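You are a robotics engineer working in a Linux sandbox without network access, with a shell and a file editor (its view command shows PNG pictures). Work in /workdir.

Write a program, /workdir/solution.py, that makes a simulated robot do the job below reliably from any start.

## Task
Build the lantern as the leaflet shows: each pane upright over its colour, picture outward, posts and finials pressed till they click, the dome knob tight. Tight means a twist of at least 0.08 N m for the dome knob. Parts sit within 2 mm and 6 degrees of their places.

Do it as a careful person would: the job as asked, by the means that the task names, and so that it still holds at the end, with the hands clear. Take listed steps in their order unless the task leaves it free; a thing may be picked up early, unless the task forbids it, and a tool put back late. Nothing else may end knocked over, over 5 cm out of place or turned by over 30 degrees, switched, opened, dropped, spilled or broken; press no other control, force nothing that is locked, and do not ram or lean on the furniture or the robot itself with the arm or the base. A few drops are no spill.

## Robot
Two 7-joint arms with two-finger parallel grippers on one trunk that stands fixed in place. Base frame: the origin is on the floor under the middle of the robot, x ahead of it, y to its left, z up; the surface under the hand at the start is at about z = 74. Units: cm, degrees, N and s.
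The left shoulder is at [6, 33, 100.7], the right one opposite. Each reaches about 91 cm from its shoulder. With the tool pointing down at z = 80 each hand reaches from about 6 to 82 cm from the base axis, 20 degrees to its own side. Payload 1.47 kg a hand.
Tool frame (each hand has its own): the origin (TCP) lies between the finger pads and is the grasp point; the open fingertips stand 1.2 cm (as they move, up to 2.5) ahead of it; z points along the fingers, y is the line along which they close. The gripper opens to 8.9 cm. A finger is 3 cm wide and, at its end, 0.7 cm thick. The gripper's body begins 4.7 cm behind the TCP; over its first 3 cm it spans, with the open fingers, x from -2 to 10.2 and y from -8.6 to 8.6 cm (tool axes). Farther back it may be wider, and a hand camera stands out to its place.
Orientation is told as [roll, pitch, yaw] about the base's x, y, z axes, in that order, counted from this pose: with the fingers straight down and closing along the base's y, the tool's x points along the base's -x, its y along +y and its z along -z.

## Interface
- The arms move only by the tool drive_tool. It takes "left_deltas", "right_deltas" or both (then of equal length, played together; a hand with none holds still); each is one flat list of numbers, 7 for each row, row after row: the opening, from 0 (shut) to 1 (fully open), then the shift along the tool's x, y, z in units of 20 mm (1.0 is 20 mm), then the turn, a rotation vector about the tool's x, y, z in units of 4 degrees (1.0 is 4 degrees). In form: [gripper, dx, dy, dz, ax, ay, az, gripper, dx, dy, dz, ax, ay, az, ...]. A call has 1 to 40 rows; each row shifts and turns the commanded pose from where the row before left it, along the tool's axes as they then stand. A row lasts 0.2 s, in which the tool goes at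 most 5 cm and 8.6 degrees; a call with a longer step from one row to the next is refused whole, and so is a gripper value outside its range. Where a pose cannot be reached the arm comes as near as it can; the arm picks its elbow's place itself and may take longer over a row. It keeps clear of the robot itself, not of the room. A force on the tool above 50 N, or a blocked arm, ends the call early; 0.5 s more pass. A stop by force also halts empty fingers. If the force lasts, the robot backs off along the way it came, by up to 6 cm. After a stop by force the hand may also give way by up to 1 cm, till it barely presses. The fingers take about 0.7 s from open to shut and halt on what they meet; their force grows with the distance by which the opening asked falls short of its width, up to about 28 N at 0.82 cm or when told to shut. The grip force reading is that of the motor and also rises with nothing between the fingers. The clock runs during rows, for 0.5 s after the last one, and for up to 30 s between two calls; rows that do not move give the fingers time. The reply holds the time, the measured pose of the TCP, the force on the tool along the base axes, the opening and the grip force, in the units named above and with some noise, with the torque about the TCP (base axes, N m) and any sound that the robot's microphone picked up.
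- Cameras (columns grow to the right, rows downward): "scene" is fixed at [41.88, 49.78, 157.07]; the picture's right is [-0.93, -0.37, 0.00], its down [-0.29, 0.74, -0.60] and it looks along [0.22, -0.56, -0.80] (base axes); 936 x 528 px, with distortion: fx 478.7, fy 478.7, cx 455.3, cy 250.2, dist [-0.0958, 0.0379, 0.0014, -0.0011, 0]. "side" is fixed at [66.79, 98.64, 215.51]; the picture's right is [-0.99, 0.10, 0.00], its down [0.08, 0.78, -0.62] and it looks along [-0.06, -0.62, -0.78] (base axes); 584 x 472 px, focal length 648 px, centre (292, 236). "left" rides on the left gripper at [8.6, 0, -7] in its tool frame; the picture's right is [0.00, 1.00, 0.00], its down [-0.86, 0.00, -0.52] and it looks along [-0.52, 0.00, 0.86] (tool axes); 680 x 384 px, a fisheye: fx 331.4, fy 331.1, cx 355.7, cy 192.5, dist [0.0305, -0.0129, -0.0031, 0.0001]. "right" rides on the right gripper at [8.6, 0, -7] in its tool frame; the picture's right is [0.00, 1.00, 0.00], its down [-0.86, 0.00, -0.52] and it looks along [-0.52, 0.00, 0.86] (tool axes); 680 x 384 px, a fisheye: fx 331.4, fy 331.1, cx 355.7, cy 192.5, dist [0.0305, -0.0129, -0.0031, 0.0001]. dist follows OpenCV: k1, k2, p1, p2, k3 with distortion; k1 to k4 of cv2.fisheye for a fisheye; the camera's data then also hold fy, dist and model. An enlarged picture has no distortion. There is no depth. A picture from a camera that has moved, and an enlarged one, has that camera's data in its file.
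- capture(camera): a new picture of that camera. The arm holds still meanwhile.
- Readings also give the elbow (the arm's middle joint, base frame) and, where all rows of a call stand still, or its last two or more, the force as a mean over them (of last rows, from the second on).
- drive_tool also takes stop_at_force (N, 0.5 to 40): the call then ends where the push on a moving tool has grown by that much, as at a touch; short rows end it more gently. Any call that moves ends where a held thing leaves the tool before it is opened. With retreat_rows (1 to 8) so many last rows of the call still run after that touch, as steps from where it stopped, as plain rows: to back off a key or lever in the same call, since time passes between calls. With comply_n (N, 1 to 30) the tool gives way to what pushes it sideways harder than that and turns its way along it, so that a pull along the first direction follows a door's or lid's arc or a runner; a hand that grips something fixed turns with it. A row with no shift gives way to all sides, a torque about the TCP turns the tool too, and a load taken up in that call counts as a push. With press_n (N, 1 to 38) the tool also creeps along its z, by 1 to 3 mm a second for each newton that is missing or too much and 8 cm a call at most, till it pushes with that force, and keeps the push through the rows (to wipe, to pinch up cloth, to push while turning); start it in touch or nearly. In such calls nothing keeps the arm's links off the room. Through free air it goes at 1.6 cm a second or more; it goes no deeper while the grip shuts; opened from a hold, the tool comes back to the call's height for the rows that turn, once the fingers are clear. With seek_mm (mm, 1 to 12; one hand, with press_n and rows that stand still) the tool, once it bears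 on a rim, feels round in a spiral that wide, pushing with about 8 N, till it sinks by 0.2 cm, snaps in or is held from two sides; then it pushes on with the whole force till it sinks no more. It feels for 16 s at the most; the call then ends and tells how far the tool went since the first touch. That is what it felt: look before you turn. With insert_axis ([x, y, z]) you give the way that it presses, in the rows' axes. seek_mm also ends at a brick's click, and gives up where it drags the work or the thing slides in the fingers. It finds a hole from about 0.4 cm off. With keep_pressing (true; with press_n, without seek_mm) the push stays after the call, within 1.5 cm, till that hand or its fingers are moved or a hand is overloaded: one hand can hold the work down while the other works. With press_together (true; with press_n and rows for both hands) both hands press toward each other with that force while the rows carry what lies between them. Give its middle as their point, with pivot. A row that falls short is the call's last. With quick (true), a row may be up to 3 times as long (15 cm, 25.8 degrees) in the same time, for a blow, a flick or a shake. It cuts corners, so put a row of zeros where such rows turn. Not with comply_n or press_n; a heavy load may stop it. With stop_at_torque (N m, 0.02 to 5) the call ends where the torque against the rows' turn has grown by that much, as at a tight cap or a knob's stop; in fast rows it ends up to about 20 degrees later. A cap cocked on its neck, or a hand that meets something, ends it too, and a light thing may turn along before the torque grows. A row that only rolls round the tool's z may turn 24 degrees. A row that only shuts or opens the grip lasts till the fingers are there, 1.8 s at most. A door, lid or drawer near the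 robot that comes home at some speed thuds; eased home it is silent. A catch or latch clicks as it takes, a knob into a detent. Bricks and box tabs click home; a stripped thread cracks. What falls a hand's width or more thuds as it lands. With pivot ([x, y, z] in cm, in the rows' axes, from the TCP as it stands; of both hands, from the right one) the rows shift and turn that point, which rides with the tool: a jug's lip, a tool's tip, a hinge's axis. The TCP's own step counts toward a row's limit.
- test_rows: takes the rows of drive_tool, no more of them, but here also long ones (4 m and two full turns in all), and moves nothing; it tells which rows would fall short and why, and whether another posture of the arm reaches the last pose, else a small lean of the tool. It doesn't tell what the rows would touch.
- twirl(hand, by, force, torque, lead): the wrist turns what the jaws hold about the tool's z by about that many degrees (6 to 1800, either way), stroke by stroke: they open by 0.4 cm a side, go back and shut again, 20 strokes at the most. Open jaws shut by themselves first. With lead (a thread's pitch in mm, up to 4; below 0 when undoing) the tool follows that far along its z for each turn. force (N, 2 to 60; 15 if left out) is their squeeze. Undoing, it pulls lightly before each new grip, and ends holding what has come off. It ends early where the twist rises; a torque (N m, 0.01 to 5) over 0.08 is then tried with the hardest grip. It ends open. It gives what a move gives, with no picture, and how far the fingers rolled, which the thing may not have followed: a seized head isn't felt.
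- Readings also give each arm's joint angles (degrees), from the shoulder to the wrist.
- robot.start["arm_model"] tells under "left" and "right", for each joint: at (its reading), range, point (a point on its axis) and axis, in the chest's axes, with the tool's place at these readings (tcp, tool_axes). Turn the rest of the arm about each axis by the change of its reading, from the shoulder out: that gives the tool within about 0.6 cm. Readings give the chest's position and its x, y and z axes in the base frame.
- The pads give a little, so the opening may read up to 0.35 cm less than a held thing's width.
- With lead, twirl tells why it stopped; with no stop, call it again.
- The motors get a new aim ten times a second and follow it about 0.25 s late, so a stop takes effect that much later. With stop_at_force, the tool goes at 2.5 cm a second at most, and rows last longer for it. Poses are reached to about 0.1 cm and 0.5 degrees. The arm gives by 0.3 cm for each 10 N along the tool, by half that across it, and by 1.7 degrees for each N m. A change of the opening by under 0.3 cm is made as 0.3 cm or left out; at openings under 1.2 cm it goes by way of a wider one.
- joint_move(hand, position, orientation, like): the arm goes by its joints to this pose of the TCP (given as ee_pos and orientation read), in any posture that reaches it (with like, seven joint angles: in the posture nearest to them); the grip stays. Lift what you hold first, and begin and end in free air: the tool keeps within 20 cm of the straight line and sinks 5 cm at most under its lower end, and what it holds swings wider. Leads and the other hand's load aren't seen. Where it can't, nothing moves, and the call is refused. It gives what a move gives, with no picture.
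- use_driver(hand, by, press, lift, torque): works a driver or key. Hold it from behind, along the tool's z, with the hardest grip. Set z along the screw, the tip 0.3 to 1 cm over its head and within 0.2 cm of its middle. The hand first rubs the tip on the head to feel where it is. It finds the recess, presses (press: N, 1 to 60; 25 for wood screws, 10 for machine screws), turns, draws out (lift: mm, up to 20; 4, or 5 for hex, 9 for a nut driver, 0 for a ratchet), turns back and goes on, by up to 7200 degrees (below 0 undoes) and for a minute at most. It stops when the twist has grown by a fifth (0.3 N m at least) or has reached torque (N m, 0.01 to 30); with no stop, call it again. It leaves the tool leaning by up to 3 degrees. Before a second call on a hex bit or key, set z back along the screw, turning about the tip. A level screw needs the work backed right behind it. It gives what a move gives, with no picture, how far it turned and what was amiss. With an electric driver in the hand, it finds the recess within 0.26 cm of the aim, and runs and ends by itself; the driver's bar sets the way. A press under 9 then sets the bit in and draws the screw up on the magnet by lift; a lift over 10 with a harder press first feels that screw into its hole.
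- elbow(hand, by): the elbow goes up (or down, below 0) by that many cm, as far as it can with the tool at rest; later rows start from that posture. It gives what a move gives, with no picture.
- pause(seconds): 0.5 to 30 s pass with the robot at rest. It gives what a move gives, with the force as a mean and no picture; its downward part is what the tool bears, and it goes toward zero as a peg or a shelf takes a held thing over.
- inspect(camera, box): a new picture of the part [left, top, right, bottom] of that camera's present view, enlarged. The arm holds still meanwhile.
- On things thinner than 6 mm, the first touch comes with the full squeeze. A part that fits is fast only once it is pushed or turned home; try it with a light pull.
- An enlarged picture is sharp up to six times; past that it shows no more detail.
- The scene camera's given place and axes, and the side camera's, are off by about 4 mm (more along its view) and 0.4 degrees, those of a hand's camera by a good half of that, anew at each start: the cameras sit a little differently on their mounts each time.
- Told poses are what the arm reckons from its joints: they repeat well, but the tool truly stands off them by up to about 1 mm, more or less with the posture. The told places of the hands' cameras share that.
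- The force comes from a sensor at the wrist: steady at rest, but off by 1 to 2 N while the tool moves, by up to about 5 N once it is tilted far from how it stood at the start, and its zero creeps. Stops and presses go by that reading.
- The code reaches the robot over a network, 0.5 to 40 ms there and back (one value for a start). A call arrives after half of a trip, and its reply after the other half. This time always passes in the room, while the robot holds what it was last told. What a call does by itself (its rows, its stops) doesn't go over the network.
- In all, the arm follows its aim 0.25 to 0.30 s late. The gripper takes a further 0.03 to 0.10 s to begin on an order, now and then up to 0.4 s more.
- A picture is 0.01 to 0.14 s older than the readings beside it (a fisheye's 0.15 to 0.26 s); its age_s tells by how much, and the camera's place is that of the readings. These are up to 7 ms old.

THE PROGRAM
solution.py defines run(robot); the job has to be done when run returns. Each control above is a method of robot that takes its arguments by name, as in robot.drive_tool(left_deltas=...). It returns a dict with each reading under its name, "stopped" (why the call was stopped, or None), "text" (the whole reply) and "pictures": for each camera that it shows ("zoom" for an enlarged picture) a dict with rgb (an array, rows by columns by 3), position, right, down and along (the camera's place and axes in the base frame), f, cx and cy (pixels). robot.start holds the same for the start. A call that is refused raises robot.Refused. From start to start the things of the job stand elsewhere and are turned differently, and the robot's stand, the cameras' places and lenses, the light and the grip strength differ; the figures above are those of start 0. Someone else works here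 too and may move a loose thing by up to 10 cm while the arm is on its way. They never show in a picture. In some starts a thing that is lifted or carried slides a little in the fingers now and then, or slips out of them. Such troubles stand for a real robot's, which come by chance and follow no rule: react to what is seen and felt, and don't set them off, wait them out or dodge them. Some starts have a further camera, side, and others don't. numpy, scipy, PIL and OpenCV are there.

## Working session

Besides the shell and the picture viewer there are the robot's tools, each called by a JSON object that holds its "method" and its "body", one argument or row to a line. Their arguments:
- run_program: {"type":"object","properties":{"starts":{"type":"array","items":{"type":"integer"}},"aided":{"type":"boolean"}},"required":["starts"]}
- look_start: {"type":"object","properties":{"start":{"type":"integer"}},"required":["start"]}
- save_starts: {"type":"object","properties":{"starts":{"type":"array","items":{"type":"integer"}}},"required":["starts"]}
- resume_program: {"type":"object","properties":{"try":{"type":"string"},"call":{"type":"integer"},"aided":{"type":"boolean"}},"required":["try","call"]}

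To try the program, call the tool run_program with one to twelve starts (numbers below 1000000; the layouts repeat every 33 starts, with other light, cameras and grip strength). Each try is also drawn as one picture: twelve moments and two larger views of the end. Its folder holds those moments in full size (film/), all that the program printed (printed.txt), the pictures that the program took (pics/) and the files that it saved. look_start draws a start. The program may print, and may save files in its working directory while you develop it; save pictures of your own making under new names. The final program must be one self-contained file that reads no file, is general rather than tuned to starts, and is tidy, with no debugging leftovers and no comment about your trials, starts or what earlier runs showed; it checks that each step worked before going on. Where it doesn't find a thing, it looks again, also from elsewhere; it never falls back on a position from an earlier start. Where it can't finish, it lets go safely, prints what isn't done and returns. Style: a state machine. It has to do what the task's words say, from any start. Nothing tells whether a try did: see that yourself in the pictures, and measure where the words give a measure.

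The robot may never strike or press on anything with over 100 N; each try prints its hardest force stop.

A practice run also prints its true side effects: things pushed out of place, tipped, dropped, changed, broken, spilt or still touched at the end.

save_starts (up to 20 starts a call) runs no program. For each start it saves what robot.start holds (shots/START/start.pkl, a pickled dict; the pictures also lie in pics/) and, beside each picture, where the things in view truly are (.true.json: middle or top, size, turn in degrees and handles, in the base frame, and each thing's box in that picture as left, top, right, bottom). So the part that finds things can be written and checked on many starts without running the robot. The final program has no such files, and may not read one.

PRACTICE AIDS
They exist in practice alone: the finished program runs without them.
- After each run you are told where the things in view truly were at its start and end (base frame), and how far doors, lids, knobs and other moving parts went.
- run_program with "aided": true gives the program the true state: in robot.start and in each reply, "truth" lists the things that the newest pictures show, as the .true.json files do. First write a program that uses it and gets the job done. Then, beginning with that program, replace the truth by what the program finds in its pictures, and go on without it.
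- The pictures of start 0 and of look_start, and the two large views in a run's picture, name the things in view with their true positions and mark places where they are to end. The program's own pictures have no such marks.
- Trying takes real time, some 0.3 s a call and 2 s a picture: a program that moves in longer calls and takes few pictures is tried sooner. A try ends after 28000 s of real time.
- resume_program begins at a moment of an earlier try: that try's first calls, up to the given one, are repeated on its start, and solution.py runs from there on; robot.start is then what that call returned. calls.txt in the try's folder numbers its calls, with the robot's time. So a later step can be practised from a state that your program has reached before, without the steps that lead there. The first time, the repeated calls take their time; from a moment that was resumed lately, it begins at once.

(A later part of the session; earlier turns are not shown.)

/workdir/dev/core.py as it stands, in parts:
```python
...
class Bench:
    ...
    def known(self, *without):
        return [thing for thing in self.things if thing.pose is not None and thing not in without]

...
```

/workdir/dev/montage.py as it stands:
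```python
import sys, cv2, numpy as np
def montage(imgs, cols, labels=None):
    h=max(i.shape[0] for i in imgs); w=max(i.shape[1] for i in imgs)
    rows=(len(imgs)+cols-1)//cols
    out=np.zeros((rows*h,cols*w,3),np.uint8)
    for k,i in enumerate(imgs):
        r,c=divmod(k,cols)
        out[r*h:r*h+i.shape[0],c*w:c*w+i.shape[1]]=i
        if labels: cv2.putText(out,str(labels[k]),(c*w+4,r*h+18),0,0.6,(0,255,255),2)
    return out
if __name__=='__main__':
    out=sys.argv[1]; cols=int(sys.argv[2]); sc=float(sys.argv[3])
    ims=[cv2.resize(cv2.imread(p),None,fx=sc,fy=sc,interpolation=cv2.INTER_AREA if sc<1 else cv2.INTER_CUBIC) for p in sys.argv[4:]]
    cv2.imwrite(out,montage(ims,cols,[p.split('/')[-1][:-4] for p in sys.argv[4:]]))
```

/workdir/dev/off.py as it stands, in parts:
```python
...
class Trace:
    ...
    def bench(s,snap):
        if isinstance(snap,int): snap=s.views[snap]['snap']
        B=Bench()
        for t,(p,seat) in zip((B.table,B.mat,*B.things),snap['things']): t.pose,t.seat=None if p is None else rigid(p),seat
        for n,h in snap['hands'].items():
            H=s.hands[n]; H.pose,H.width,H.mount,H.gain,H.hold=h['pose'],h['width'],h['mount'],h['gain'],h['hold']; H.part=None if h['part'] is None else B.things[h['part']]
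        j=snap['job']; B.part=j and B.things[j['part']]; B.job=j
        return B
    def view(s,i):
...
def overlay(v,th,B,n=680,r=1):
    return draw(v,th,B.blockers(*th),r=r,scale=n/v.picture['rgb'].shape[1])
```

```bash
cd /workdir; n=$(grep -n "TROUBLE" runs/026_start348/keep/log.txt | head -1 | cut -d: -f1); sed -n "$((n-10)),\$p" runs/026_start348/keep/log.txt | grep -v "   view " | cut -c1-220
```

```text
 105  208.9    follow left 24 rows top 113 [ 33.   26.4 113.1] [ -9. -49.   2. 134.  24.  86. 110.]
 105  208.9    fly left True 4s [ 33.   26.4 113.1] lean 24 cam 118 [ -9. -49.   2. 134.  24.  86. 110.] slack 28.6
 106  208.9    plan joining post True 4s
 106  208.9 PICK [190s] post right JOIN [53.7  0.7 76.9] cost 0.0 lean 0 w 1.6
 107  213.6    follow right 14 rows top 113 [ 59.  -17.7  91. ] [-120.  -28.  128.  102.   24.   62.   95.]
 108  213.6    fit post x1 support 0.91 [-0.04 -0.01  0.01] [0.3 0.3 4.6]
 114  224.0    grip 0.00 -> 1.61 [0.1 0.2 0.1]
 115  225.8 JOIN [202s]
 117  229.8    stopped drive_tool stopped in row 18 (right hand): the held thing left the tool; the commanded pose is now the measured one
 117  229.8 !! TROUBLE the post slipped out of the fingers
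 117  229.8 RECOVER [206s]
 124  242.0    follow right 21 rows top 113 [ 33.  -34.5 113.1] [-148.   57.  150.  132.   -6.   86.  128.]
 124  242.0    fly right True 3s [ 33.  -34.5 113.1] lean 24 cam -118 [-148.   57.  150.  132.   -6.   86.  128.] slack 26.9
 124  242.0 SURVEY [214s]
 127  253.3    follow right 44 rows top 113 [ 30.7 -28.4 111.5] [-55.  87. 156. 125. -48. 136. -93.]
 127  253.3    fly right True 9s [ 30.7 -28.4 111.5] lean 8 cam 180 [-55.  87. 156. 125. -48. 136. -93.] slack 27.8
 130  260.5    follow right 29 rows top 111 [ 46.4 -28.4 108.5] [-86.  79. 137. 140. -77.  92.  60.]
 130  260.5    fly right True 6s [ 46.4 -28.4 108.5] lean 36 cam -0 [-86.  79. 137. 140. -77.  92.  60.] slack 34.0
 133  263.9    follow right 10 rows top 109 [ 46.4  -6.4 108.5] [-55.  50. 124. 123. -74.  85.  83.]
 133  263.9    fly right True 2s [ 46.4  -6.4 108.5] lean 36 cam -0 [-55.  50. 124. 123. -74.  85.  83.] slack 26.0
 136  270.3    follow right 22 rows top 113 [ 33.  -34.5 113.1] [-111.   80.  145.  129.  -31.   98.  159.]
 136  270.3    fly right True 4s [ 33.  -34.5 113.1] lean 24 cam -118 [-111.   80.  145.  129.  -31.   98.  159.] slack 26.9
 139  281.7    follow left 44 rows top 113 [ 30.7  -4.4 111.5] [  63.   -9.   -2.  104.   -8.   81. -119.]
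 139  281.7    fly left True 9s [ 30.7  -4.4 111.5] lean 8 cam 180 [  63.   -9.   -2.  104.   -8.   81. -119.] slack 15.3
 142  284.9    follow left 9 rows top 111 [ 26.7  11.6 103.5] [  62.  -41.   -8.  142.  -12.   75. -122.]
 142  284.9    fly left True 2s [ 26.7  11.6 103.5] lean 8 cam 180 [  62.  -41.   -8.  142.  -12.   75. -122.] slack 31.7
 145  288.1    follow left 9 rows top 111 [ 30.7  25.6 111.5] [  55.  -53.  -19.  132.  -20.   93. -139.]
 145  288.1    fly left True 2s [ 30.7  25.6 111.5] lean 8 cam 180 [  55.  -53.  -19.  132.  -20.   93. -139.] slack 27.5
 148  295.3    follow left 29 rows top 111 [ 46.4  17.6 108.5] [  4. -34.  19. 141.  -4.  39.  26.]
 148  295.3    fly left True 5s [ 46.4  17.6 108.5] lean 36 cam -0 [  4. -34.  19. 141.  -4.  39.  26.] slack 31.3
 149  295.3      guess mat n1 0.85 [46.6 -4.1 74.3] t0
 149  295.3    fit base x7 support 0.78 [ 0.09 -0.09 -0.03] [-0.4 -0.4 -0.2]
 149  295.3    fit roof x7 support 0.81 [ 0.04 -0.09  0.28] [ 1.6  0.7 -0. ]
 149  295.3    fit post x7 support 0.85 [ 0.03 -0.16 -0.03] [ 0.1  0.6 -0.2]
 149  295.3    fit post x7 support 0.80 [ 0.06 -0.11 -0.02] [-0.1  0.3  4.4]
 149  295.3    fit post x7 support 0.83 [ 0.06 -0.09  0.01] [ 0.  -0.3  1.7]
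 149  295.3    fit post x7 support 0.18 [-0.98  0.11 -0.03] [-0.8 -2.8  0.5]
 149  295.3    fit post rack x7 support 0.68 [ 0.13 -0.17 -0.02] [-0.2 -0.5 -0.1]
 149  295.3    fit pane rack x7 support 0.71 [ 0.06 -0.1   0.13] [0.  1.1 0.1]
 149  295.3    fit pane rack x7 support 0.76 [ 0.06 -0.01  0.06] [0.4 0.8 0.1]
 149  295.3    fit pane x7 support 0.66 [ 0.07  0.04 -0.03] [ 0.3 -0.1  0.3]
 149  295.3    fit pane x7 support 0.56 [ 0.2  -0.02 -0.13] [-0.2  0.  -0.3]
 149  295.3    fit pane x7 support 0.58 [0.04 0.06 0.02] [ 0.7 -0.2  0.1]
 149  295.3    fit pane x7 support 0.57 [ 0.3   0.06 -0.08] [ 0.6 -3.5 -0.8]
 149  295.3    fit dome knob x7 support 0.87 [ 0.06 -0.12 -0.08] [-1.1  1.3 -0.5]
 149  295.3    fit finial x7 support 0.87 [ 0.04 -0.04 -0.06] [-2.4 -2.9 -0.7]
 149  295.3    fit finial x7 support 0.81 [ 0.07 -0.01 -0.05] [-1.2  1.9 -0.9]
 149  295.3    fit finial x7 support 0.83 [ 0.06 -0.07 -0.06] [-0.1  0.1  0.3]
 149  295.3    fit finial x7 support 0.87 [ 0.04 -0.18 -0.1 ] [ 1.2 -0.   0.7]
 149  295.3      guess post n3 0.33 [53.2  4.  81.2] t6
 149  295.3      guess post n3 0.34 [53.   0.4 81.2] t5
 149  295.3      guess post n3 0.29 [53.3  6.7 81.2] t6
 149  295.3      guess post n4 0.35 [53.   0.6 81.8] t5
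 149  295.3      guess post n8 0.77 [53.5  2.4 77.6] t90
 149  295.3    survey missing [] 6s
 149  295.3      mat [46.6, -4.1, 74.3] t0 h-0 | base [49.1, -4.1, 75.6] t1 h-0 | roof [44.8, -34.8, 75.8] t0 h17 | post [59.1, -33.5, 81.1] t0 h0 | post [59.1, -28.3, 81.2] t1 h84 | post [59.1, -23.1, 81.2] t0 h-1 | pos
 149  295.3 CHOOSE [266s]
 151  305.7    follow left 11 rows top 109 [57.3  2.4 91. ] [  9.  30.  28.  90. -15.  64.  40.]
 151  305.7    fly left True 7s [57.3  2.4 91. ] lean 0 cam -0 [  9.  30.  28.  90. -15.  64.  40.] slack 10.6
 154  310.3    follow left 16 rows top 91 [53.5 -1.5 91. ] [  0.  33.  45.  92. -25.  66. -38.]
 154  310.3    fly left True 3s [53.5 -1.5 91. ] lean 0 cam -90 [  0.  33.  45.  92. -25.  66. -38.] slack 11.6
 155  310.3      guess post n1 0.62 [53.3  2.3 77.8] t89
 155  310.3      guess post n3 0.32 [53.2  0.  81.2] t1
 155  310.3      guess post n3 0.24 [53.2  2.1 81.2] t1
 155  310.3      guess post n3 0.14 [53.5  6.1 81.2] t0
 155  310.3      guess post n4 0.29 [53.2  0.5 81.9] t4
 155  310.3      guess post n8 0.48 [53.5  2.4 77.7] t89
 155  310.3      guess post n8 0.63 [53.2  2.4 77.1] t91
 155  310.3      guess post n8 0.31 [53.  -1.8 80.6] t47
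 155  310.3      guess post n8 0.48 [53.5  2.4 77.7] t89
 155  310.3    found post [53.22  2.39 77.15] tilt 91 heading -93 2.8s
 155  310.3    plan joining post False 1s
 157  323.3    follow left 32 rows top 113 [ 33.   26.3 113.1] [-36. -51.  15. 132.  36.  96.  96.]
 157  323.3    fly left True 7s [ 33.   26.3 113.1] lean 24 cam 118 [-36. -51.  15. 132.  36.  96.  96.] slack 28.6
 159  327.3    follow right 13 rows top 113 [ 59.1 -26.9  94.6] [-57.  54.  90. 100. -54.  85. 131.]
 159  327.3    fly right True 3s [ 59.1 -26.9  94.6] lean 0 cam -90 [-57.  54.  90. 100. -54.  85. 131.] slack 15.4
 163  336.7    follow right 37 rows top 95 [ 55.8 -21.1  94.6] [-49.  78. 108. 103. -73. 105. -92.]
 163  336.7    fly right True 6s [ 55.8 -21.1  94.6] lean 0 cam 150 [-49.  78. 108. 103. -73. 105. -92.] slack 17.5
 164  336.7      guess post n1 0.82 [ 59.  -23.   81.2] t0
 164  336.7    found post [ 59.   -23.03  81.18] tilt 0 heading -98 0.2s
 165  336.7    plan joining post True 0s
 165  336.7 PICK [301s] post right JOIN [53.8  0.6 76.6] cost 0.0 lean 0 w 1.6
 166  341.1    follow right 12 rows top 95 [ 59.  -23.1  91. ] [-50.  77. 102. 100. -75.  99. -38.]
 167  341.1    fit post x1 support 0.85 [0.04 0.03 0.  ] [-0.4 -0.1 -0.6]
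 173  351.4    grip 0.00 -> 1.61 [-0.1 -0.1  0.1]
 174  353.2 JOIN [315s]
 176  358.2    follow right 18 rows top 95 [53.6  0.7 89.8] [-18.  66.  88.  90. -66.  88.  71.]
 176  358.2    fly right True 7s [53.6  0.7 89.8] lean 1 cam -0 [-18.  66.  88.  90. -66.  88.  71.] slack 12.3
 178  358.2    fit base x1 support 0.78 [-0.02  0.03  0.07] [ 0.   0.5 -0.1]
 178  358.2    fit base x1 support 0.72 [0.01 0.14 0.06] [ 0.1 -0.1  0.4]
 178  358.2    fit post x2 support 0.70 [ 0.03 -0.09 -0.14] [-0.4  0.2 -0.1]
 178  358.2    fit post x2 support 0.70 [ 0.03 -0.09 -0.14] [-0.4  0.2 -0.1]
 178  358.2    fit post x2 support 0.70 [ 0.03 -0.09 -0.14] [-0.4  0.2 -0.1]
 184  364.7    fit base x1 support 0.81 [-0.01  0.04  0.03] [0.  0.5 0. ]
 184  364.7    fit base x1 support 0.78 [0.09 0.2  0.11] [ 0.1 -0.2  0.4]
 184  364.7    fit post x2 support 0.41 [ 0.02 -0.02  0.14] [-0.3 -0.3  0.2]
 184  364.7    fit post x2 support 0.53 [-0.    0.01 -0.4 ] [-0.1  0.2 -0.3]
 184  364.7    fit post x2 support 0.53 [-0.    0.01 -0.4 ] [-0.1  0.2 -0.3]
 190  373.3    feel 0.75 left 0.75 z 85.90 force [-1.1 -1.5  4.8] aside [-0.01  0.01] calls 2
 200  385.8    feel 0.75 left 0.74 z 85.89 force [-0.5 -1.   5.1] aside [0.01 0.03] calls 3
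 210  398.2    feel 0.75 left 0.54 z 85.90 force [-0.  -0.5  4.3] aside [0.03 0.02] calls 3
 221  411.9    feel 0.75 left 0.56 z 85.89 force [-0.6 -0.7  5.3] aside [0.02 0.01] calls 4
 231  424.4    feel 0.75 left 0.60 z 85.90 force [-0.1 -0.2  4.1] aside [0.01 0.02] calls 3
 242  438.0    feel 0.75 left 0.58 z 85.91 force [ 0.6 -0.8  5.6] aside [-0.01  0.02] calls 4
 252  450.5    feel 0.75 left 0.59 z 85.89 force [-0.2 -0.8  4.1] aside [0.01 0.01] calls 3
 262  463.0    feel 0.75 left 0.63 z 85.90 force [-0.3 -0.7  4.3] aside [0.01 0.02] calls 3
 272  475.5    feel 0.75 left 0.57 z 85.92 force [-0.2 -0.7  4.3] aside [0.04 0.01] calls 3
 275  479.0 !! TROUBLE the post does not go in
 275  479.0 RECOVER [565s]
 281  483.7    fit base x2 support 0.80 [-0.07 -0.09 -0.2 ] [-0.6  0.8 -0.1]
 281  483.7 CHOOSE [574s]
 282  483.7    plan joining post True 1s
 282  483.7 JOIN [575s]
 284  486.5    follow right 6 rows top 94 [53.8  0.6 88.9] [-18.  67.  87.  89. -66.  88.  71.]
 284  486.5    fly right True 3s [53.8  0.6 88.9] lean 1 cam -1 [-18.  67.  87.  89. -66.  88.  71.] slack 11.9
 286  486.5    fit base x1 support 0.80 [0.09 0.06 0.04] [0.  0.5 0.1]
 286  486.5    fit base x1 support 0.74 [-0.01  0.18  0.12] [ 0.  -0.2  0.4]
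 286  486.5    fit post x2 support 0.38 [ 0.02  0.   -0.83] [0.2 0.3 0.2]
 286  486.5    fit post x2 support 0.69 [ 0.    0.   -1.66] [0.2 0.3 0.1]
 286  486.5    fit post x2 support 0.70 [ 0.    0.   -1.66] [0.2 0.3 0.1]
 292  493.2    fit base x1 support 0.84 [-0.01  0.02  0.03] [ 0.   0.6 -0. ]
 292  493.2    fit base x1 support 0.79 [0.07 0.19 0.08] [ 0.1 -0.2  0.4]
 292  493.2    fit post x2 support 0.51 [ 0.    0.02 -0.6 ] [-0.   0.5 -0.4]
 292  493.2    fit post x2 support 0.53 [-0.    0.01 -0.63] [ 0.1  0.3 -0.2]
 292  493.2    fit post x2 support 0.52 [-0.    0.01 -0.61] [ 0.   0.5 -0.3]
 295  497.7    stopped drive_tool stopped in row 3 (right hand): the force on the tool passed its limit at 53 N (the readings are from after the stop); the commanded pose is now the me
 296  499.0 !! TROUBLE the right hand falls short of its goal
 296  499.0 RECOVER [611s]
```

```bash
cd /workdir; cat /tmp/k.py; python3 /tmp/k.py runs/026_start348 24 25 26 27 28 29; grep -n "view 2[0-9] \|view 3[0-9] \|view 4[0-9] " runs/026_start348/keep/log.txt | cut -c1-80 | tr '\n' ';'
```

```text
import sys; sys.path.insert(0,'/workdir/dev')
from off import *
T=Trace(sys.argv[1]); ims=[]
for i in map(int,sys.argv[2:]):
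    v=T.view(i); im=fitsize(v.picture['rgb'][:,:,::-1].copy(),560); cv2.putText(im,f'{i} {T.views[i]["snap"]["state"]}',(5,20),0,0.7,(0,255,255),2); ims.append(im)
cv2.imwrite('view/a.png',montage(ims,3))
84:  84  179.8    view 20 left f=399;85:  85  179.8    view 21 right f=2062;95: 103  202.4    view 22 left f=538;104: 108  213.6    view 23 right f=756;116: 128  253.3    view 24 right f=331;119: 131  260.5    view 25 right f=331;122: 134  263.9    view 26 right f=331;127: 140  281.7    view 27 left f=331;130: 143  284.9    view 28 left f=331;133: 146  288.1    view 29 left f=331;136: 149  295.3    view 30 left f=331;166: 152  305.7    view 31 left f=708;169: 155  310.3    view 32 left f=693;185: 160  327.3    view 33 right f=775;188: 164  336.7    view 34 right f=750;194: 167  341.1    view 35 right f=758;200: 177  358.2    view 36 right f=587;201: 178  358.2    view 37 left f=1799;207: 183  364.7    view 38 right f=588;208: 184  364.7    view 39 left f=1992;225: 280  483.7    view 40 right f=331;226: 281  483.7    view 41 left f=331;233: 285  486.5    view 42 right f=581;234: 286  486.5    view 43 left f=1814;240: 291  493.2    view 44 right f=564;241: 292  493.2    view 45 left f=2029;
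```

```bash
cd /workdir; python3 /tmp/k.py runs/026_start348 31 32 36 37 38 39 43 44 45
```

```text
(no output)
```

View /workdir/view/a.png

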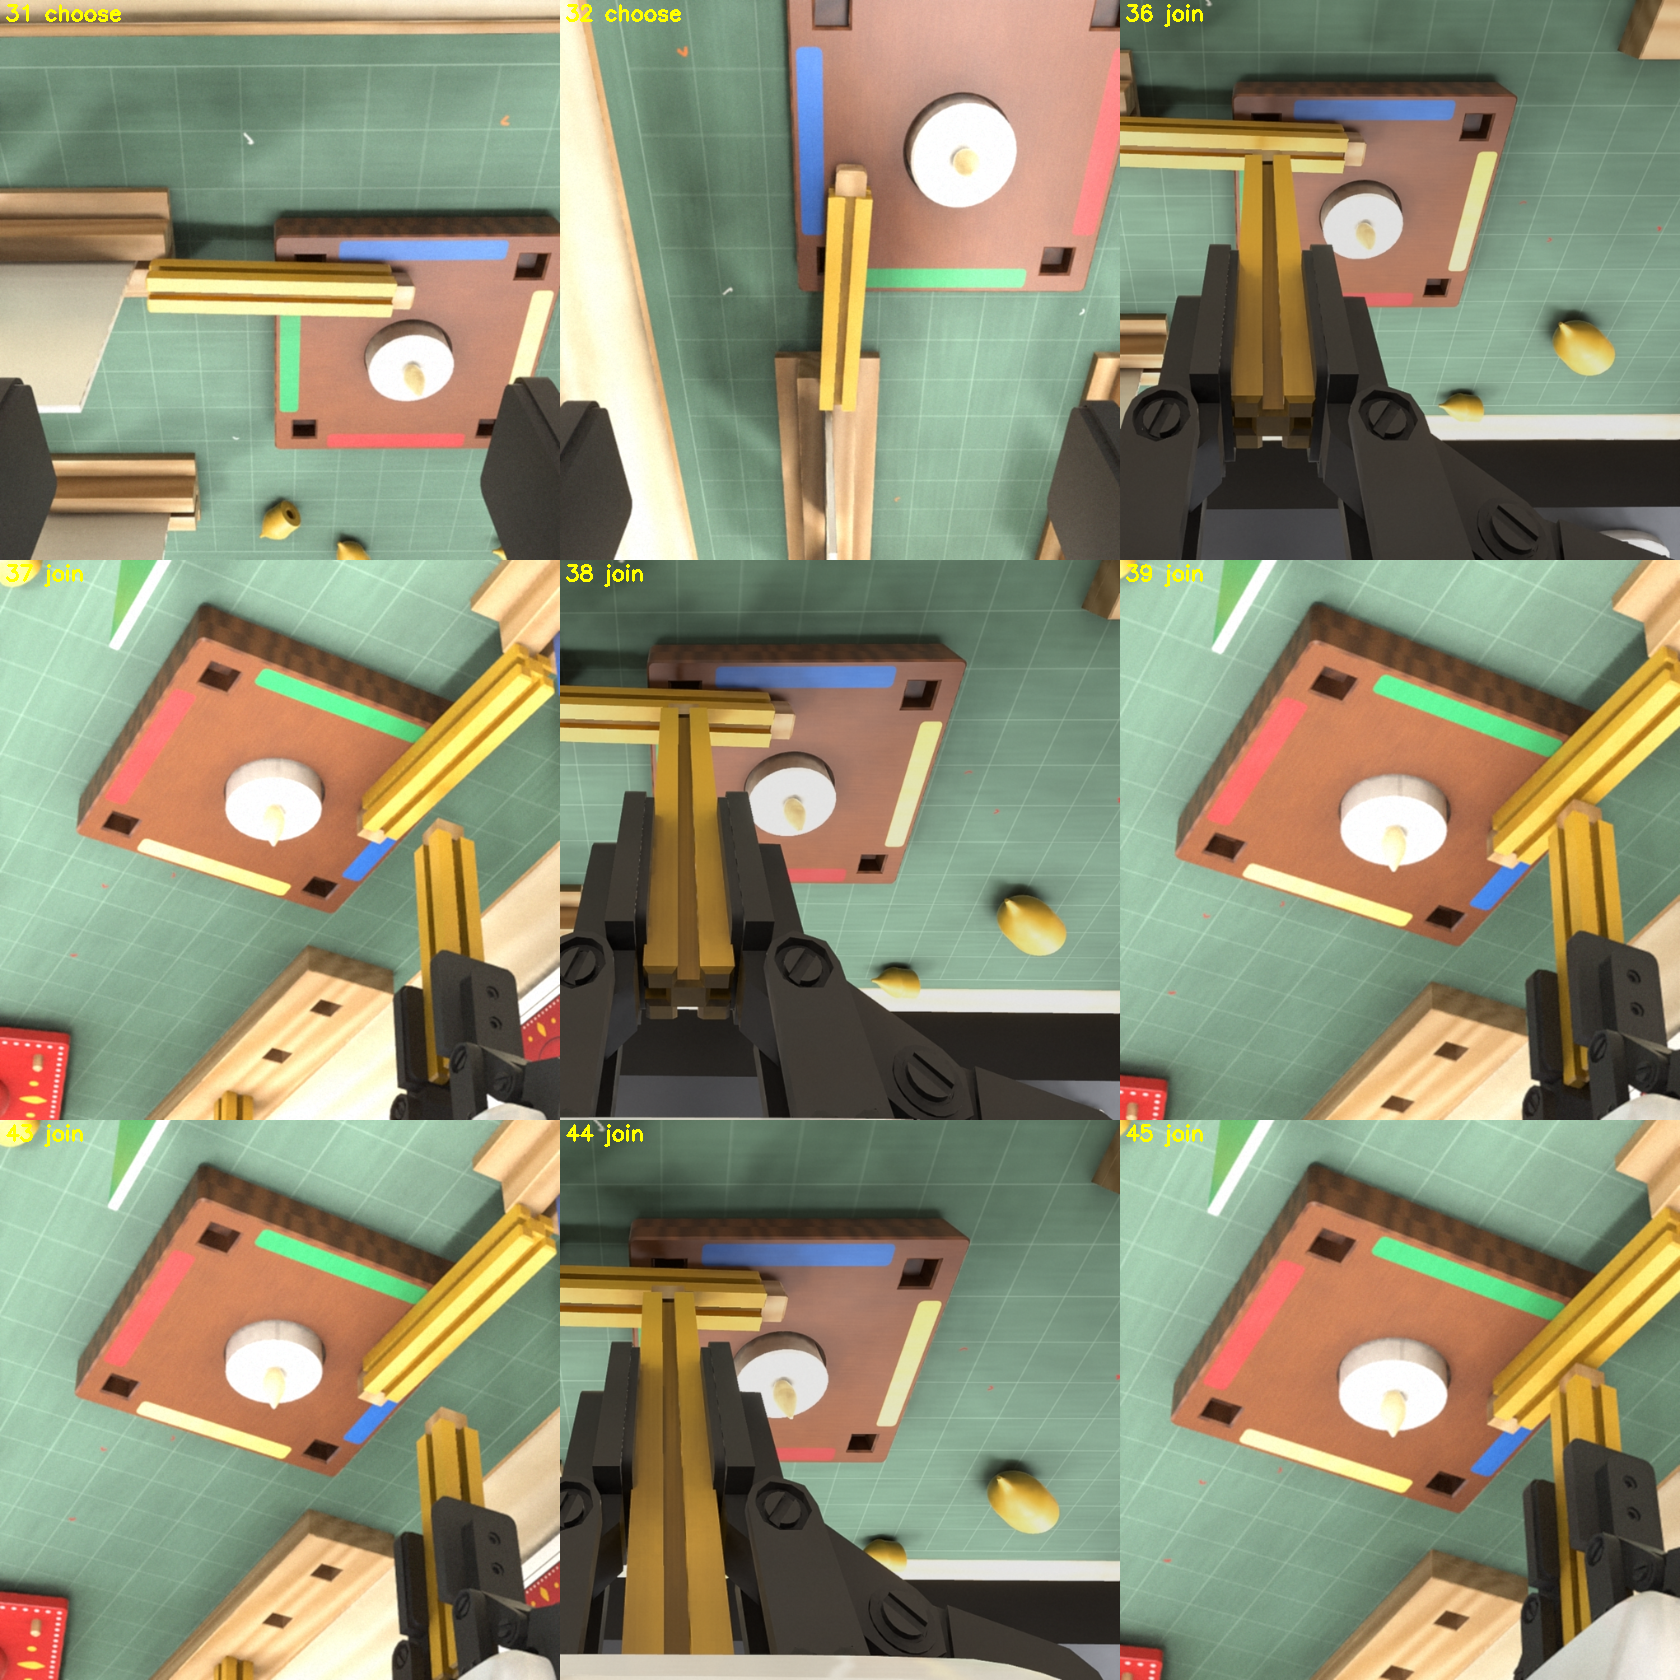

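```bash
cd /workdir; L=runs/026_start335/keep/log.txt; grep -n "TROUBLE" $L; n=$(grep -n "TROUBLE" $L | sed -n 1p | cut -d: -f1); sed -n "$((n-4)),$((n+110))p" $L | grep -v "   view \|follow\| x7 " | cut -c1-200 | head -60; echo ......; n=$(grep -n "TROUBLE" $L | sed -n 2p | cut -d: -f1); sed -n "$((n-4)),$((n+150))p" $L | grep -v "   view \|follow\| x7 \|fly" | cut -c1-400 | head -70
```

```text
212: 270  484.7 !! TROUBLE the post slipped out of the fingers
649: 797 1293.3 !! TROUBLE the finial slipped out of the fingers
933:1194 1927.5 !! TROUBLE the finial is not to be seen or not to be gripped
981:1229 2003.5 !! TROUBLE the finial is not to be seen or not to be gripped
1029:1264 2082.9 !! TROUBLE the finial is not to be seen or not to be gripped
 262  469.6    fit post x1 support 0.94 [-0.13 -0.05  0.  ] [ 0.1  0.2 -0.9]
 267  478.8    grip 0.00 -> 1.59 [-0.  -0.1  0.2]
 268  480.4 JOIN [466s]
 270  484.7    stopped drive_tool stopped in row 20 (right hand): the held thing left the tool; the commanded pose is now the measured one
 270  484.7 !! TROUBLE the post slipped out of the fingers
 270  484.7 RECOVER [473s]
 277  497.0    fly right True 5s [ 39.  -24.8 113.3] lean 26 cam -123 [-38. -44.  22. 128.  40.  88. 103.] slack 26.7
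 277  497.0 SURVEY [483s]
 279  501.4    fly right True 5s [ 36.4 -22.7 111.9] lean 8 cam 180 [-54. -57.  38. 122.  36.  98. 160.] slack 24.2
 282  508.7    fly right True 6s [ 52.1 -22.7 109. ] lean 36 cam -0 [-16. -29.  28. 136.  10.  35.   6.] slack 28.8
 285  512.1    fly right True 3s [ 52.1  -0.7 109. ] lean 36 cam -0 [-38. -17.  73. 114.  -8.  42.  42.] slack 19.2
 288  518.5    fly right True 5s [ 39.  -24.8 113.3] lean 26 cam -123 [-32. -43.  19. 129.  38.  85. 105.] slack 26.7
 291  530.1    fly left True 11s [ 36.4   1.3 111.9] lean 8 cam 180 [  52.  -11.   -2.  106.   -7.   81. -129.] slack 16.0
 294  533.3    fly left True 3s [ 32.4  17.3 103.9] lean 8 cam 180 [  48.  -41.  -10.  141.  -12.   73. -138.] slack 31.3
 297  536.5    fly left True 2s [ 36.4  31.3 111.9] lean 8 cam 180 [  43.  -45.  -23.  127.  -19.   88. -156.] slack 25.1
 300  543.8    fly left True 6s [ 52.1  23.3 109. ] lean 36 cam -0 [ -2. -27.  14. 136.  -2.  35.  14.] slack 28.9
 301  543.8      guess mat n1 0.83 [56.6  6.1 74.3] t0
 301  543.8      guess post n3 0.35 [61.3 -2.2 81.2] t9
 301  543.8      guess post n3 0.31 [61.5 -4.6 81.2] t7
 301  543.8      guess post n3 0.31 [61.5 -7.9 81.2] t8
 301  543.8      guess post n3 0.24 [54.8  0.7 81.5] t8
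 301  543.8      guess post n8 0.73 [62.3 -5.7 76.3] t100
 301  543.8    survey missing [] 7s
 301  543.8      mat [56.6, 6.1, 74.3] t0 h0 | base [59.1, 6.1, 75.6] t0 h-0 | roof [57.2, -20.2, 75.8] t0 h0 | post [69.2, -23.2, 81.2] t0 h5 | post [69.2, -18.0, 81.2] t0 h-1 | post [62.3, -5.7, 76.
 301  543.8 CHOOSE [536s]
 303  555.0    fly left True 7s [61.3 -5.7 90.2] lean 20 cam -0 [ 15.  37.  31.  86. -40.  51.  61.] slack 10.3
 306  559.8    fly left True 3s [62.3  2.5 87.6] lean 20 cam 90 [ -1.  36.  30.  92.   2.  48. 112.] slack 11.1
 307  559.8      guess post n1 0.73 [62.2 -5.7 76.4] t99
 307  559.8      guess post n3 0.22 [62.  -1.6 81.2] t3
 307  559.8      guess post n3 0.17 [62.2 -4.3 81.2] t2
 307  559.8      guess post n3 0.14 [62.9 -7.8 81.2] t1
 307  559.8      guess post n3 0.12 [54.4  1.5 82. ] t1
 307  559.8      guess post n8 0.58 [62.2 -4.3 77.5] t77
 307  559.8      guess post n8 0.52 [62.1 -4.3 77.5] t77
 307  559.8      guess post n8 0.43 [62.2 -3.1 78.5] t62
 307  559.8    found post [62.15 -5.66 76.36] tilt 99 heading -84 2.5s
 309  569.0    fly left True 6s [ 39.   37.  113.3] lean 26 cam 123 [-32. -34.   4. 124.  28.  88.  94.] slack 24.3
 310  569.0    plan moving post True 7s
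 310  569.0 PICK [560s] post right SET_DOWN [ 43.2 -16.5  75.5] cost 3.8 lean 110 w 1.6
 312  578.0    fit post x1 support 0.83 [-0.07 -0.13  0.  ] [ 0.4  0.4 -0.3]
 315  584.4    grip 0.00 -> 1.59 [-0.1 -0.   0. ]
 316  586.2 SET_DOWN [574s]
 318  590.7    fly right True 6s [ 44.  -24.4  82.3] lean 20 cam 96 [-21.   4.  42. 140. -31.  47. -51.] slack 31.1
 322  596.6    feel 3.70 left -0.06 z 78.44 force [-0.2 -0.   0.1] aside [ 0.01 -0.07] calls 4
 329  604.9    feel 1.06 left 0.41 z 77.79 force [-0.4 -0.2  3.1] aside [0.06 0.04] calls 7
 332  609.2    grip 3.20 -> 3.24 [0.1 0.1 0.2]
 333  611.6 CHOOSE [607s]
 335  615.7    fly right True 3s [ 67.3 -19.9  94.6] lean 0 cam 120 [-16.  39.  42.  75. -26.  76. -94.] slack 6.7
 338  624.4    fly right True 6s [ 67.3 -26.5  94.6] lean 0 cam -120 [  6.  30.   0.  80.  -0.  70. 126.] slack 7.7
 339  624.4      guess post n1 0.74 [ 69.  -23.3  81.3] t0
 339  624.4      guess post n3 0.74 [ 69.  -23.3  81.3] t0
 339  624.4      guess post n3 0.26 [ 70.9 -20.5  81.2] t1
 339  624.4      guess post n3 0.17 [ 70.8 -25.8  81.2] t1
 339  624.4      guess post n3 0.00 [63.8  1.4 81.7] t0
 339  624.4      guess post n8 0.60 [ 69.1 -23.5  80.5] t0
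 339  624.4      guess post n8 0.33 [ 69.8 -22.6  80.3] t15
 339  624.4      guess post n8 0.23 [ 71.7 -19.1  75.4] t108
 339  624.4      guess post n8 0.32 [ 68.9 -23.   82. ] t8
 339  624.4    found post [ 69.   -23.3   81.28] tilt 0 heading -93 2.4s
 340  624.4    plan joining post True 2s
......
 794 1287.5    grip 0.00 -> 1.76 [-0.   0.   0.2]
 795 1289.1 JOIN [1335s]
 797 1293.3    HEARD thud
 797 1293.3    stopped drive_tool stopped in row 18 (right hand): the held thing left the tool; the commanded pose is now the measured one
 797 1293.3 !! TROUBLE the finial slipped out of the fingers
 797 1293.3 RECOVER [1341s]
 804 1311.1 SURVEY [1353s]
 828 1357.7      guess mat n1 0.85 [56.6  6.1 74.3] t0
 828 1357.7      guess finial n13 0.76 [71.5  3.3 75.8] t98
 828 1357.7    survey missing [] 2s
 828 1357.7      mat [56.6, 6.1, 74.3] t0 h0 | base [59.2, 6.1, 75.8] t0 h0 | leafle [90.4, -6.1, 87.6] t0 h-6 | post r [69.5, -15.6, 75.4] t1 h1 | pane r [48.0, 27.5, 75.2] t2 h0 | pane r [63.9, 27.6, 75.2] t1 h0 | dome k [48.4, -7.4, 76.4] t94 h118 | finial [59.4, -6.6, 75.9] t98 h51 | finial [43.6, -11.3, 75.8] t90 h-76 | finial [71.5, 3.3, 75.8] t98 h-80 | finial [43.7, 6.1, 75.7] t92 h60
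 828 1357.7 CHOOSE [1398s]
 834 1369.3      guess finial n1 0.88 [43.6  6.1 75.6] t89
 834 1369.3    found finial [43.62  6.12 75.62] tilt 89 heading 59 0.1s
 835 1369.3    plan standing_up finial True 0s
 835 1369.3 PICK [1407s] finial left SET_DOWN [57.5 36.4 75. ] cost 0.9 lean 90 w 1.75
 837 1373.4    fit finial x1 support 0.95 [0.01 0.08 0.01] [ 1.2 -0.3 -0. ]
 840 1380.2    grip 0.00 -> 1.73 [-0.1  0.   0.1]
 841 1381.8 SET_DOWN [1417s]
 847 1394.6    feel 3.70 left 0.00 z 78.21 force [-0.   0.   0.1] aside [ 0.02 -0.01] calls 4
 856 1405.2    feel 1.35 left 0.43 z 77.29 force [-1.   0.1  4.4] aside [-0.01  0.  ] calls 9
 859 1409.2    grip 3.15 -> 3.13 [ 0.  -0.1  0.1]
 860 1411.5 CHOOSE [1454s]
 866 1421.8      guess finial n1 0.78 [57.7 36.6 75.7] t0
 866 1421.8    found finial [57.69 36.61 75.67] tilt 0 heading -69 0.2s
 867 1421.8    plan joining finial True 0s
 867 1421.8 PICK [1463s] finial left JOIN [63.9 10.8 87.4] cost 0.0 lean 0 w 1.75
 869 1426.6    fit finial x1 support 0.77 [-0.01  0.    0.  ] [-0.3  0.1 -1.4]
 872 1433.1    grip 0.00 -> 1.76 [ 0.1 -0.1  0.1]
 873 1434.6 JOIN [1475s]
 877 1439.5    fit roof x1 support 0.76 [ 0.07  0.06 -0.03] [ 0.2 -0.   0.1]
 877 1439.5    fit roof x1 support 0.76 [ 0.23 -0.12  0.01] [-0.  -0.3  0. ]
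 877 1439.5    fit finial x2 support 0.62 [-0.   -0.05 -0.04] [ 0.3 -2.9  0. ]
 877 1439.5    fit finial x2 support 0.64 [ 0.08 -0.05 -0.12] [ 0.5 -3.8  0. ]
 877 1439.5    fit finial x2 support 0.60 [-0.02 -0.05 -0.02] [ 0.1 -1.7  0. ]
 881 1443.2    fit roof x1 support 0.82 [-0.04  0.01 -0.01] [ 0.3 -0.  -0. ]
 881 1443.2    fit roof x1 support 0.76 [ 0.27 -0.14  0.02] [-0.  -0.3  0. ]
 881 1443.2    fit finial x2 support 0.63 [ 0.11 -0.   -0.11] [ 0.   1.3 -0. ]
 881 1443.2    fit finial x2 support 0.61 [ 0.03  0.   -0.02] [0. 2. 0.]
 881 1443.2    fit finial x2 support 0.64 [-0.   -0.    0.02] [ 0.2 -0.7  0. ]
 889 1454.2    feel 0.65 left 0.33 z 90.76 force [0.4 0.8 4.2] aside [ 0.05 -0.02] calls 4
 900 1467.9    feel 0.65 left 0.37 z 90.75 force [-0.6  0.7  4.1] aside [0.03 0.  ] calls 4
 910 1480.6    feel 0.65 left 0.53 z 90.93 force [-1.1  0.9  5.5] aside [-0.01  0.01] calls 3
 921 1494.4    feel 0.65 left 0.50 z 90.90 force [0.6 1.  4.9] aside [0.03 0.02] calls 4
 933 1509.3    feel 0.65 left 0.00 z 90.40 force [ 0.4 -0.2 -0. ] aside [ 0.01 -0.01] calls 5
 937 1514.1    feel 1.05 left 0.91 z 90.26 force [-0.8  0.8  6.6] aside [ 0.08 -0.08] calls 4
 941 1519.4    grip 3.35 -> 3.32 [0.  0.1 0.1]
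 942 1521.8 VERIFY [1657s]
 943 1521.8    fit roof x1 support 0.79 [ 0.05  0.   -0.  ] [ 0.1 -0.1  1. ]
 943 1521.8    fit finial x1 support 0.68 [0.03 0.1  0.06] [ 0.1  0.3 -0. ]
 943 1521.8 CHOOSE [1658s]
 943 1521.8 FASTEN [1658s]
 946 1526.5    fit roof x1 support 0.75 [-0.08  0.03 -0.02] [-0.1 -0.   0.1]
 957 1540.8    HEARD snap
 957 1540.8    feel 2.00 left 1.37 z 92.61 force [-1.5  0.8 14.3] aside [ 0.12 -0.14] calls 10
 962 1547.1 CHOOSE [1702s]
 970 1560.6    found finial [ 43.56 -11.38  75.63] tilt 88 heading -76 0.1s
 971 1560.6    plan standing_up finial True 0s
 971 1560.6 PICK [1715s] finial right SET_DOWN [ 49.6 -24.3  75. ] cost 0.9 lean 90 w 1.75
 973 1566.5    fit finial x1 support 0.95 [ 0.03 -0.05  0.01] [-0.  -0.2  0.5]
 979 1576.9    grip 0.00 -> 1.73 [0.1 0.1 0.2]
 980 1578.4 SET_DOWN [1731s]
 986 1591.2    feel 3.70 left -0.02 z 78.19 force [ 0.1 -0.1  0. ] aside [-0.06 -0.01] calls 4
 993 1599.5    feel 1.27 left 0.54 z 77.46 force [-0.5 -0.2  2.3] aside [ 0.   -0.02] calls 7
 995 1602.2    grip 3.15 -> 3.13 [-0.1  0.   0.1]
 996 1604.6 CHOOSE [1767s]
1002 1615.3    found finial [ 49.53 -24.38  75.67] tilt 0 heading 77 0.3s
1003 1615.3    plan joining finial True 0s
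1003 1615.3 PICK [1778s] finial right JOIN [64.   1.5 87.3] cost 0.0 lean 0 w 1.75
1005 1621.8    fit finial x1 support 0.83 [-0.   -0.01  0.01] [ 0.4 -0.1  0. ]
```

```bash
cd /workdir; L=runs/026_start333/keep/log.txt; grep -n "PICK\|TROUBLE\|plan \|SET_DOWN \[\|test:" $L | cut -c1-220 | tail -50; sed -n 610,614p runs/026_start333/calls.txt | cut -c1-400; grep -n "view 86\|view 96" $L
```

```text
68:  67  151.0    plan joining tea light True 5s
69:  67  151.0 PICK [128s] tea light left JOIN [54.   1.  75.8] cost 0.0 lean 0 w 3.75
106: 112  216.4    plan moving finial True 1s
107: 112  216.4 PICK [190s] finial left SET_DOWN [ 42.9 -13.1  75.7] cost 0.6 lean 90 w 1.75
112: 119  232.9 SET_DOWN [202s]
121: 139  264.6    plan joining post True 7s
122: 139  264.6 PICK [230s] post right JOIN [58.7  5.7 76.8] cost 0.0 lean 0 w 1.6
164: 197  347.6    plan joining post True 4s
165: 197  347.6 PICK [337s] post right JOIN [58.7 -3.7 76.9] cost 0.0 lean 0 w 1.6
203: 251  419.7    plan joining post True 1s
204: 251  419.7 PICK [439s] post right JOIN [49.3  5.7 76.8] cost 0.0 lean 0 w 1.6
242: 303  496.8    plan joining post True 0s
243: 303  496.8 PICK [547s] post right JOIN [49.3 -3.7 76.8] cost 0.0 lean 0 w 1.6
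281: 356  572.2    plan joining pane True 0s
282: 356  572.2 PICK [651s] pane right JOIN [54.   5.7 76.9] cost 0.0 lean 0 w 0.3
315: 406  643.5    plan joining pane True 3s
316: 406  643.5 PICK [744s] pane left JOIN [58.7  1.1 76.9] cost 0.0 lean 0 w 0.3
348: 462  720.8    plan joining pane True 0s
349: 462  720.8 PICK [838s] pane left JOIN [49.3  0.9 76.9] cost 0.0 lean 0 w 0.3
380: 512  791.1    plan joining pane True 0s
381: 512  791.1 PICK [911s] pane left JOIN [54.  -3.7 76.9] cost 0.0 lean 0 w 0.3
414: 564  868.2    plan joining roof True 3s
415: 564  868.2 PICK [989s] roof right JOIN [53.9  1.  86.1] cost 0.0 lean 0 w 3.4
452: 604  922.6    plan offering finial False 6s
455: 607  935.9    plan moving finial True 8s
456: 607  935.9 PICK [1055s] finial left SET_DOWN [38.5 -2.4 75.7] cost 1.7 lean 90 w 1.75
461: 613  950.3 !! TROUBLE the fingers met something on their way
512: 654 1025.9    plan offering finial False 7s
515: 658 1044.3    plan moving finial True 9s
516: 658 1044.3 PICK [1136s] finial left SET_DOWN [39.3 -1.  75.7] cost 1.7 lean 90 w 1.75
521: 666 1061.3 !! TROUBLE the fingers met something on their way
570: 707 1133.2    plan standing_up finial True 0s
571: 707 1133.2 PICK [1205s] finial left SET_DOWN [52.5 31.4 75.1] cost 0.9 lean 90 w 1.75
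576: 714 1148.0 SET_DOWN [1216s]
591: 737 1182.5    plan joining finial True 0s
592: 737 1182.5 PICK [1251s] finial left JOIN [58.6  5.7 87.4] cost 0.0 lean 0 w 1.75
639: 795 1270.3    plan offering finial False 6s
642: 798 1281.6    plan moving finial True 7s
643: 798 1281.6 PICK [1373s] finial left SET_DOWN [38.5 -2.4 75.7] cost 1.1 lean 90 w 1.75
648: 808 1305.5 !! TROUBLE the fingers met something on their way
698: 850 1380.8    plan offering finial False 7s
701: 853 1393.1    plan moving finial True 9s
702: 853 1393.1 PICK [1482s] finial left SET_DOWN [38.5 -0.5 75.7] cost 1.7 lean 90 w 1.75
707: 860 1409.0 !! TROUBLE the fingers met something on their way
757: 902 1491.2    plan offering finial False 8s
760: 906 1511.2    plan moving finial True 16s
761: 906 1511.2 PICK [1601s] finial left SET_DOWN [37.7 -2.  75.7] cost 1.1 lean 90 w 1.75
766: 915 1534.3 !! TROUBLE the fingers met something on their way
610 943.2 s drive_tool
611 946.5 s drive_tool
612 947.9 s drive_tool
613 950.3 s drive_tool
614 951.2 s drive_tool
458: 609  941.8    view 86 left f=648
518: 660 1050.1    view 96 left f=595
```

```bash
cd /workdir; L=runs/026_start335/keep/log.txt; n=$(grep -n "TROUBLE" $L | sed -n 3p | cut -d: -f1); sed -n "$((n-14)),$((n))p" $L | cut -c1-200; cat > /tmp/o.py <<'E'
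import sys; sys.path.insert(0,'/workdir/dev')
from off import *
ims=[]
for a in sys.argv[1:]:
    if '/' in a: T=Trace(a); continue
    i=int(a); B=T.bench(min(i+1,len(T.views)-1)); v=T.view(i); im=overlay(v,[t for t in B.known() if t.shape.edges],B,560); cv2.putText(im,f'{i} {T.views[i]["snap"]["state"]}',(5,20),0,0.7,(0,255,255),2); ims.append(im)
cv2.imwrite('view/a.png',montage(ims,3))
E
python3 /tmp/o.py runs/026_start333 84 85 86 96 runs/026_start335 $(grep "view " $L | tail -2 | awk '{print $4}')
```

```text
1174 1899.2    view 156 left f=666
1174 1899.2    fit roof x1 support 0.83 [-0.03  0.04 -0.  ] [ 0.  -0.1 -0. ]
1184 1912.3    HEARD snap
1184 1912.3    feel 2.00 left 1.37 z 92.61 force [-1.8  1.3 12.9] aside [ 0.17 -0.12] calls 9
1188 1917.4 CHOOSE [2174s]
1190 1922.3    follow left 14 rows top 97 [70.6  3.3 89.7] [ -6.  51.  52.  76. -57.  60.  54.]
1190 1922.3    fly left True 4s [70.6  3.3 89.7] lean 20 cam -0 [ -6.  51.  52.  76. -57.  60.  54.] slack 7.7
1191 1922.3    view 157 left f=852
1193 1927.5    follow left 19 rows top 94 [71.5 16.2 90.9] [-22.  54.  52.  68. -22.  67. 111.]
1193 1927.5    fly left True 4s [71.5 16.2 90.9] lean 20 cam 90 [-22.  54.  52.  68. -22.  67. 111.] slack 4.9
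1194 1927.5    view 158 left f=1087
1194 1927.5    found finial [71.44  3.34 75.58] tilt 90 heading -74 0.2s
1194 1927.5    plan offering finial False 3s
1194 1927.5    plan moving finial False 2s
1194 1927.5 !! TROUBLE the finial is not to be seen or not to be gripped
```

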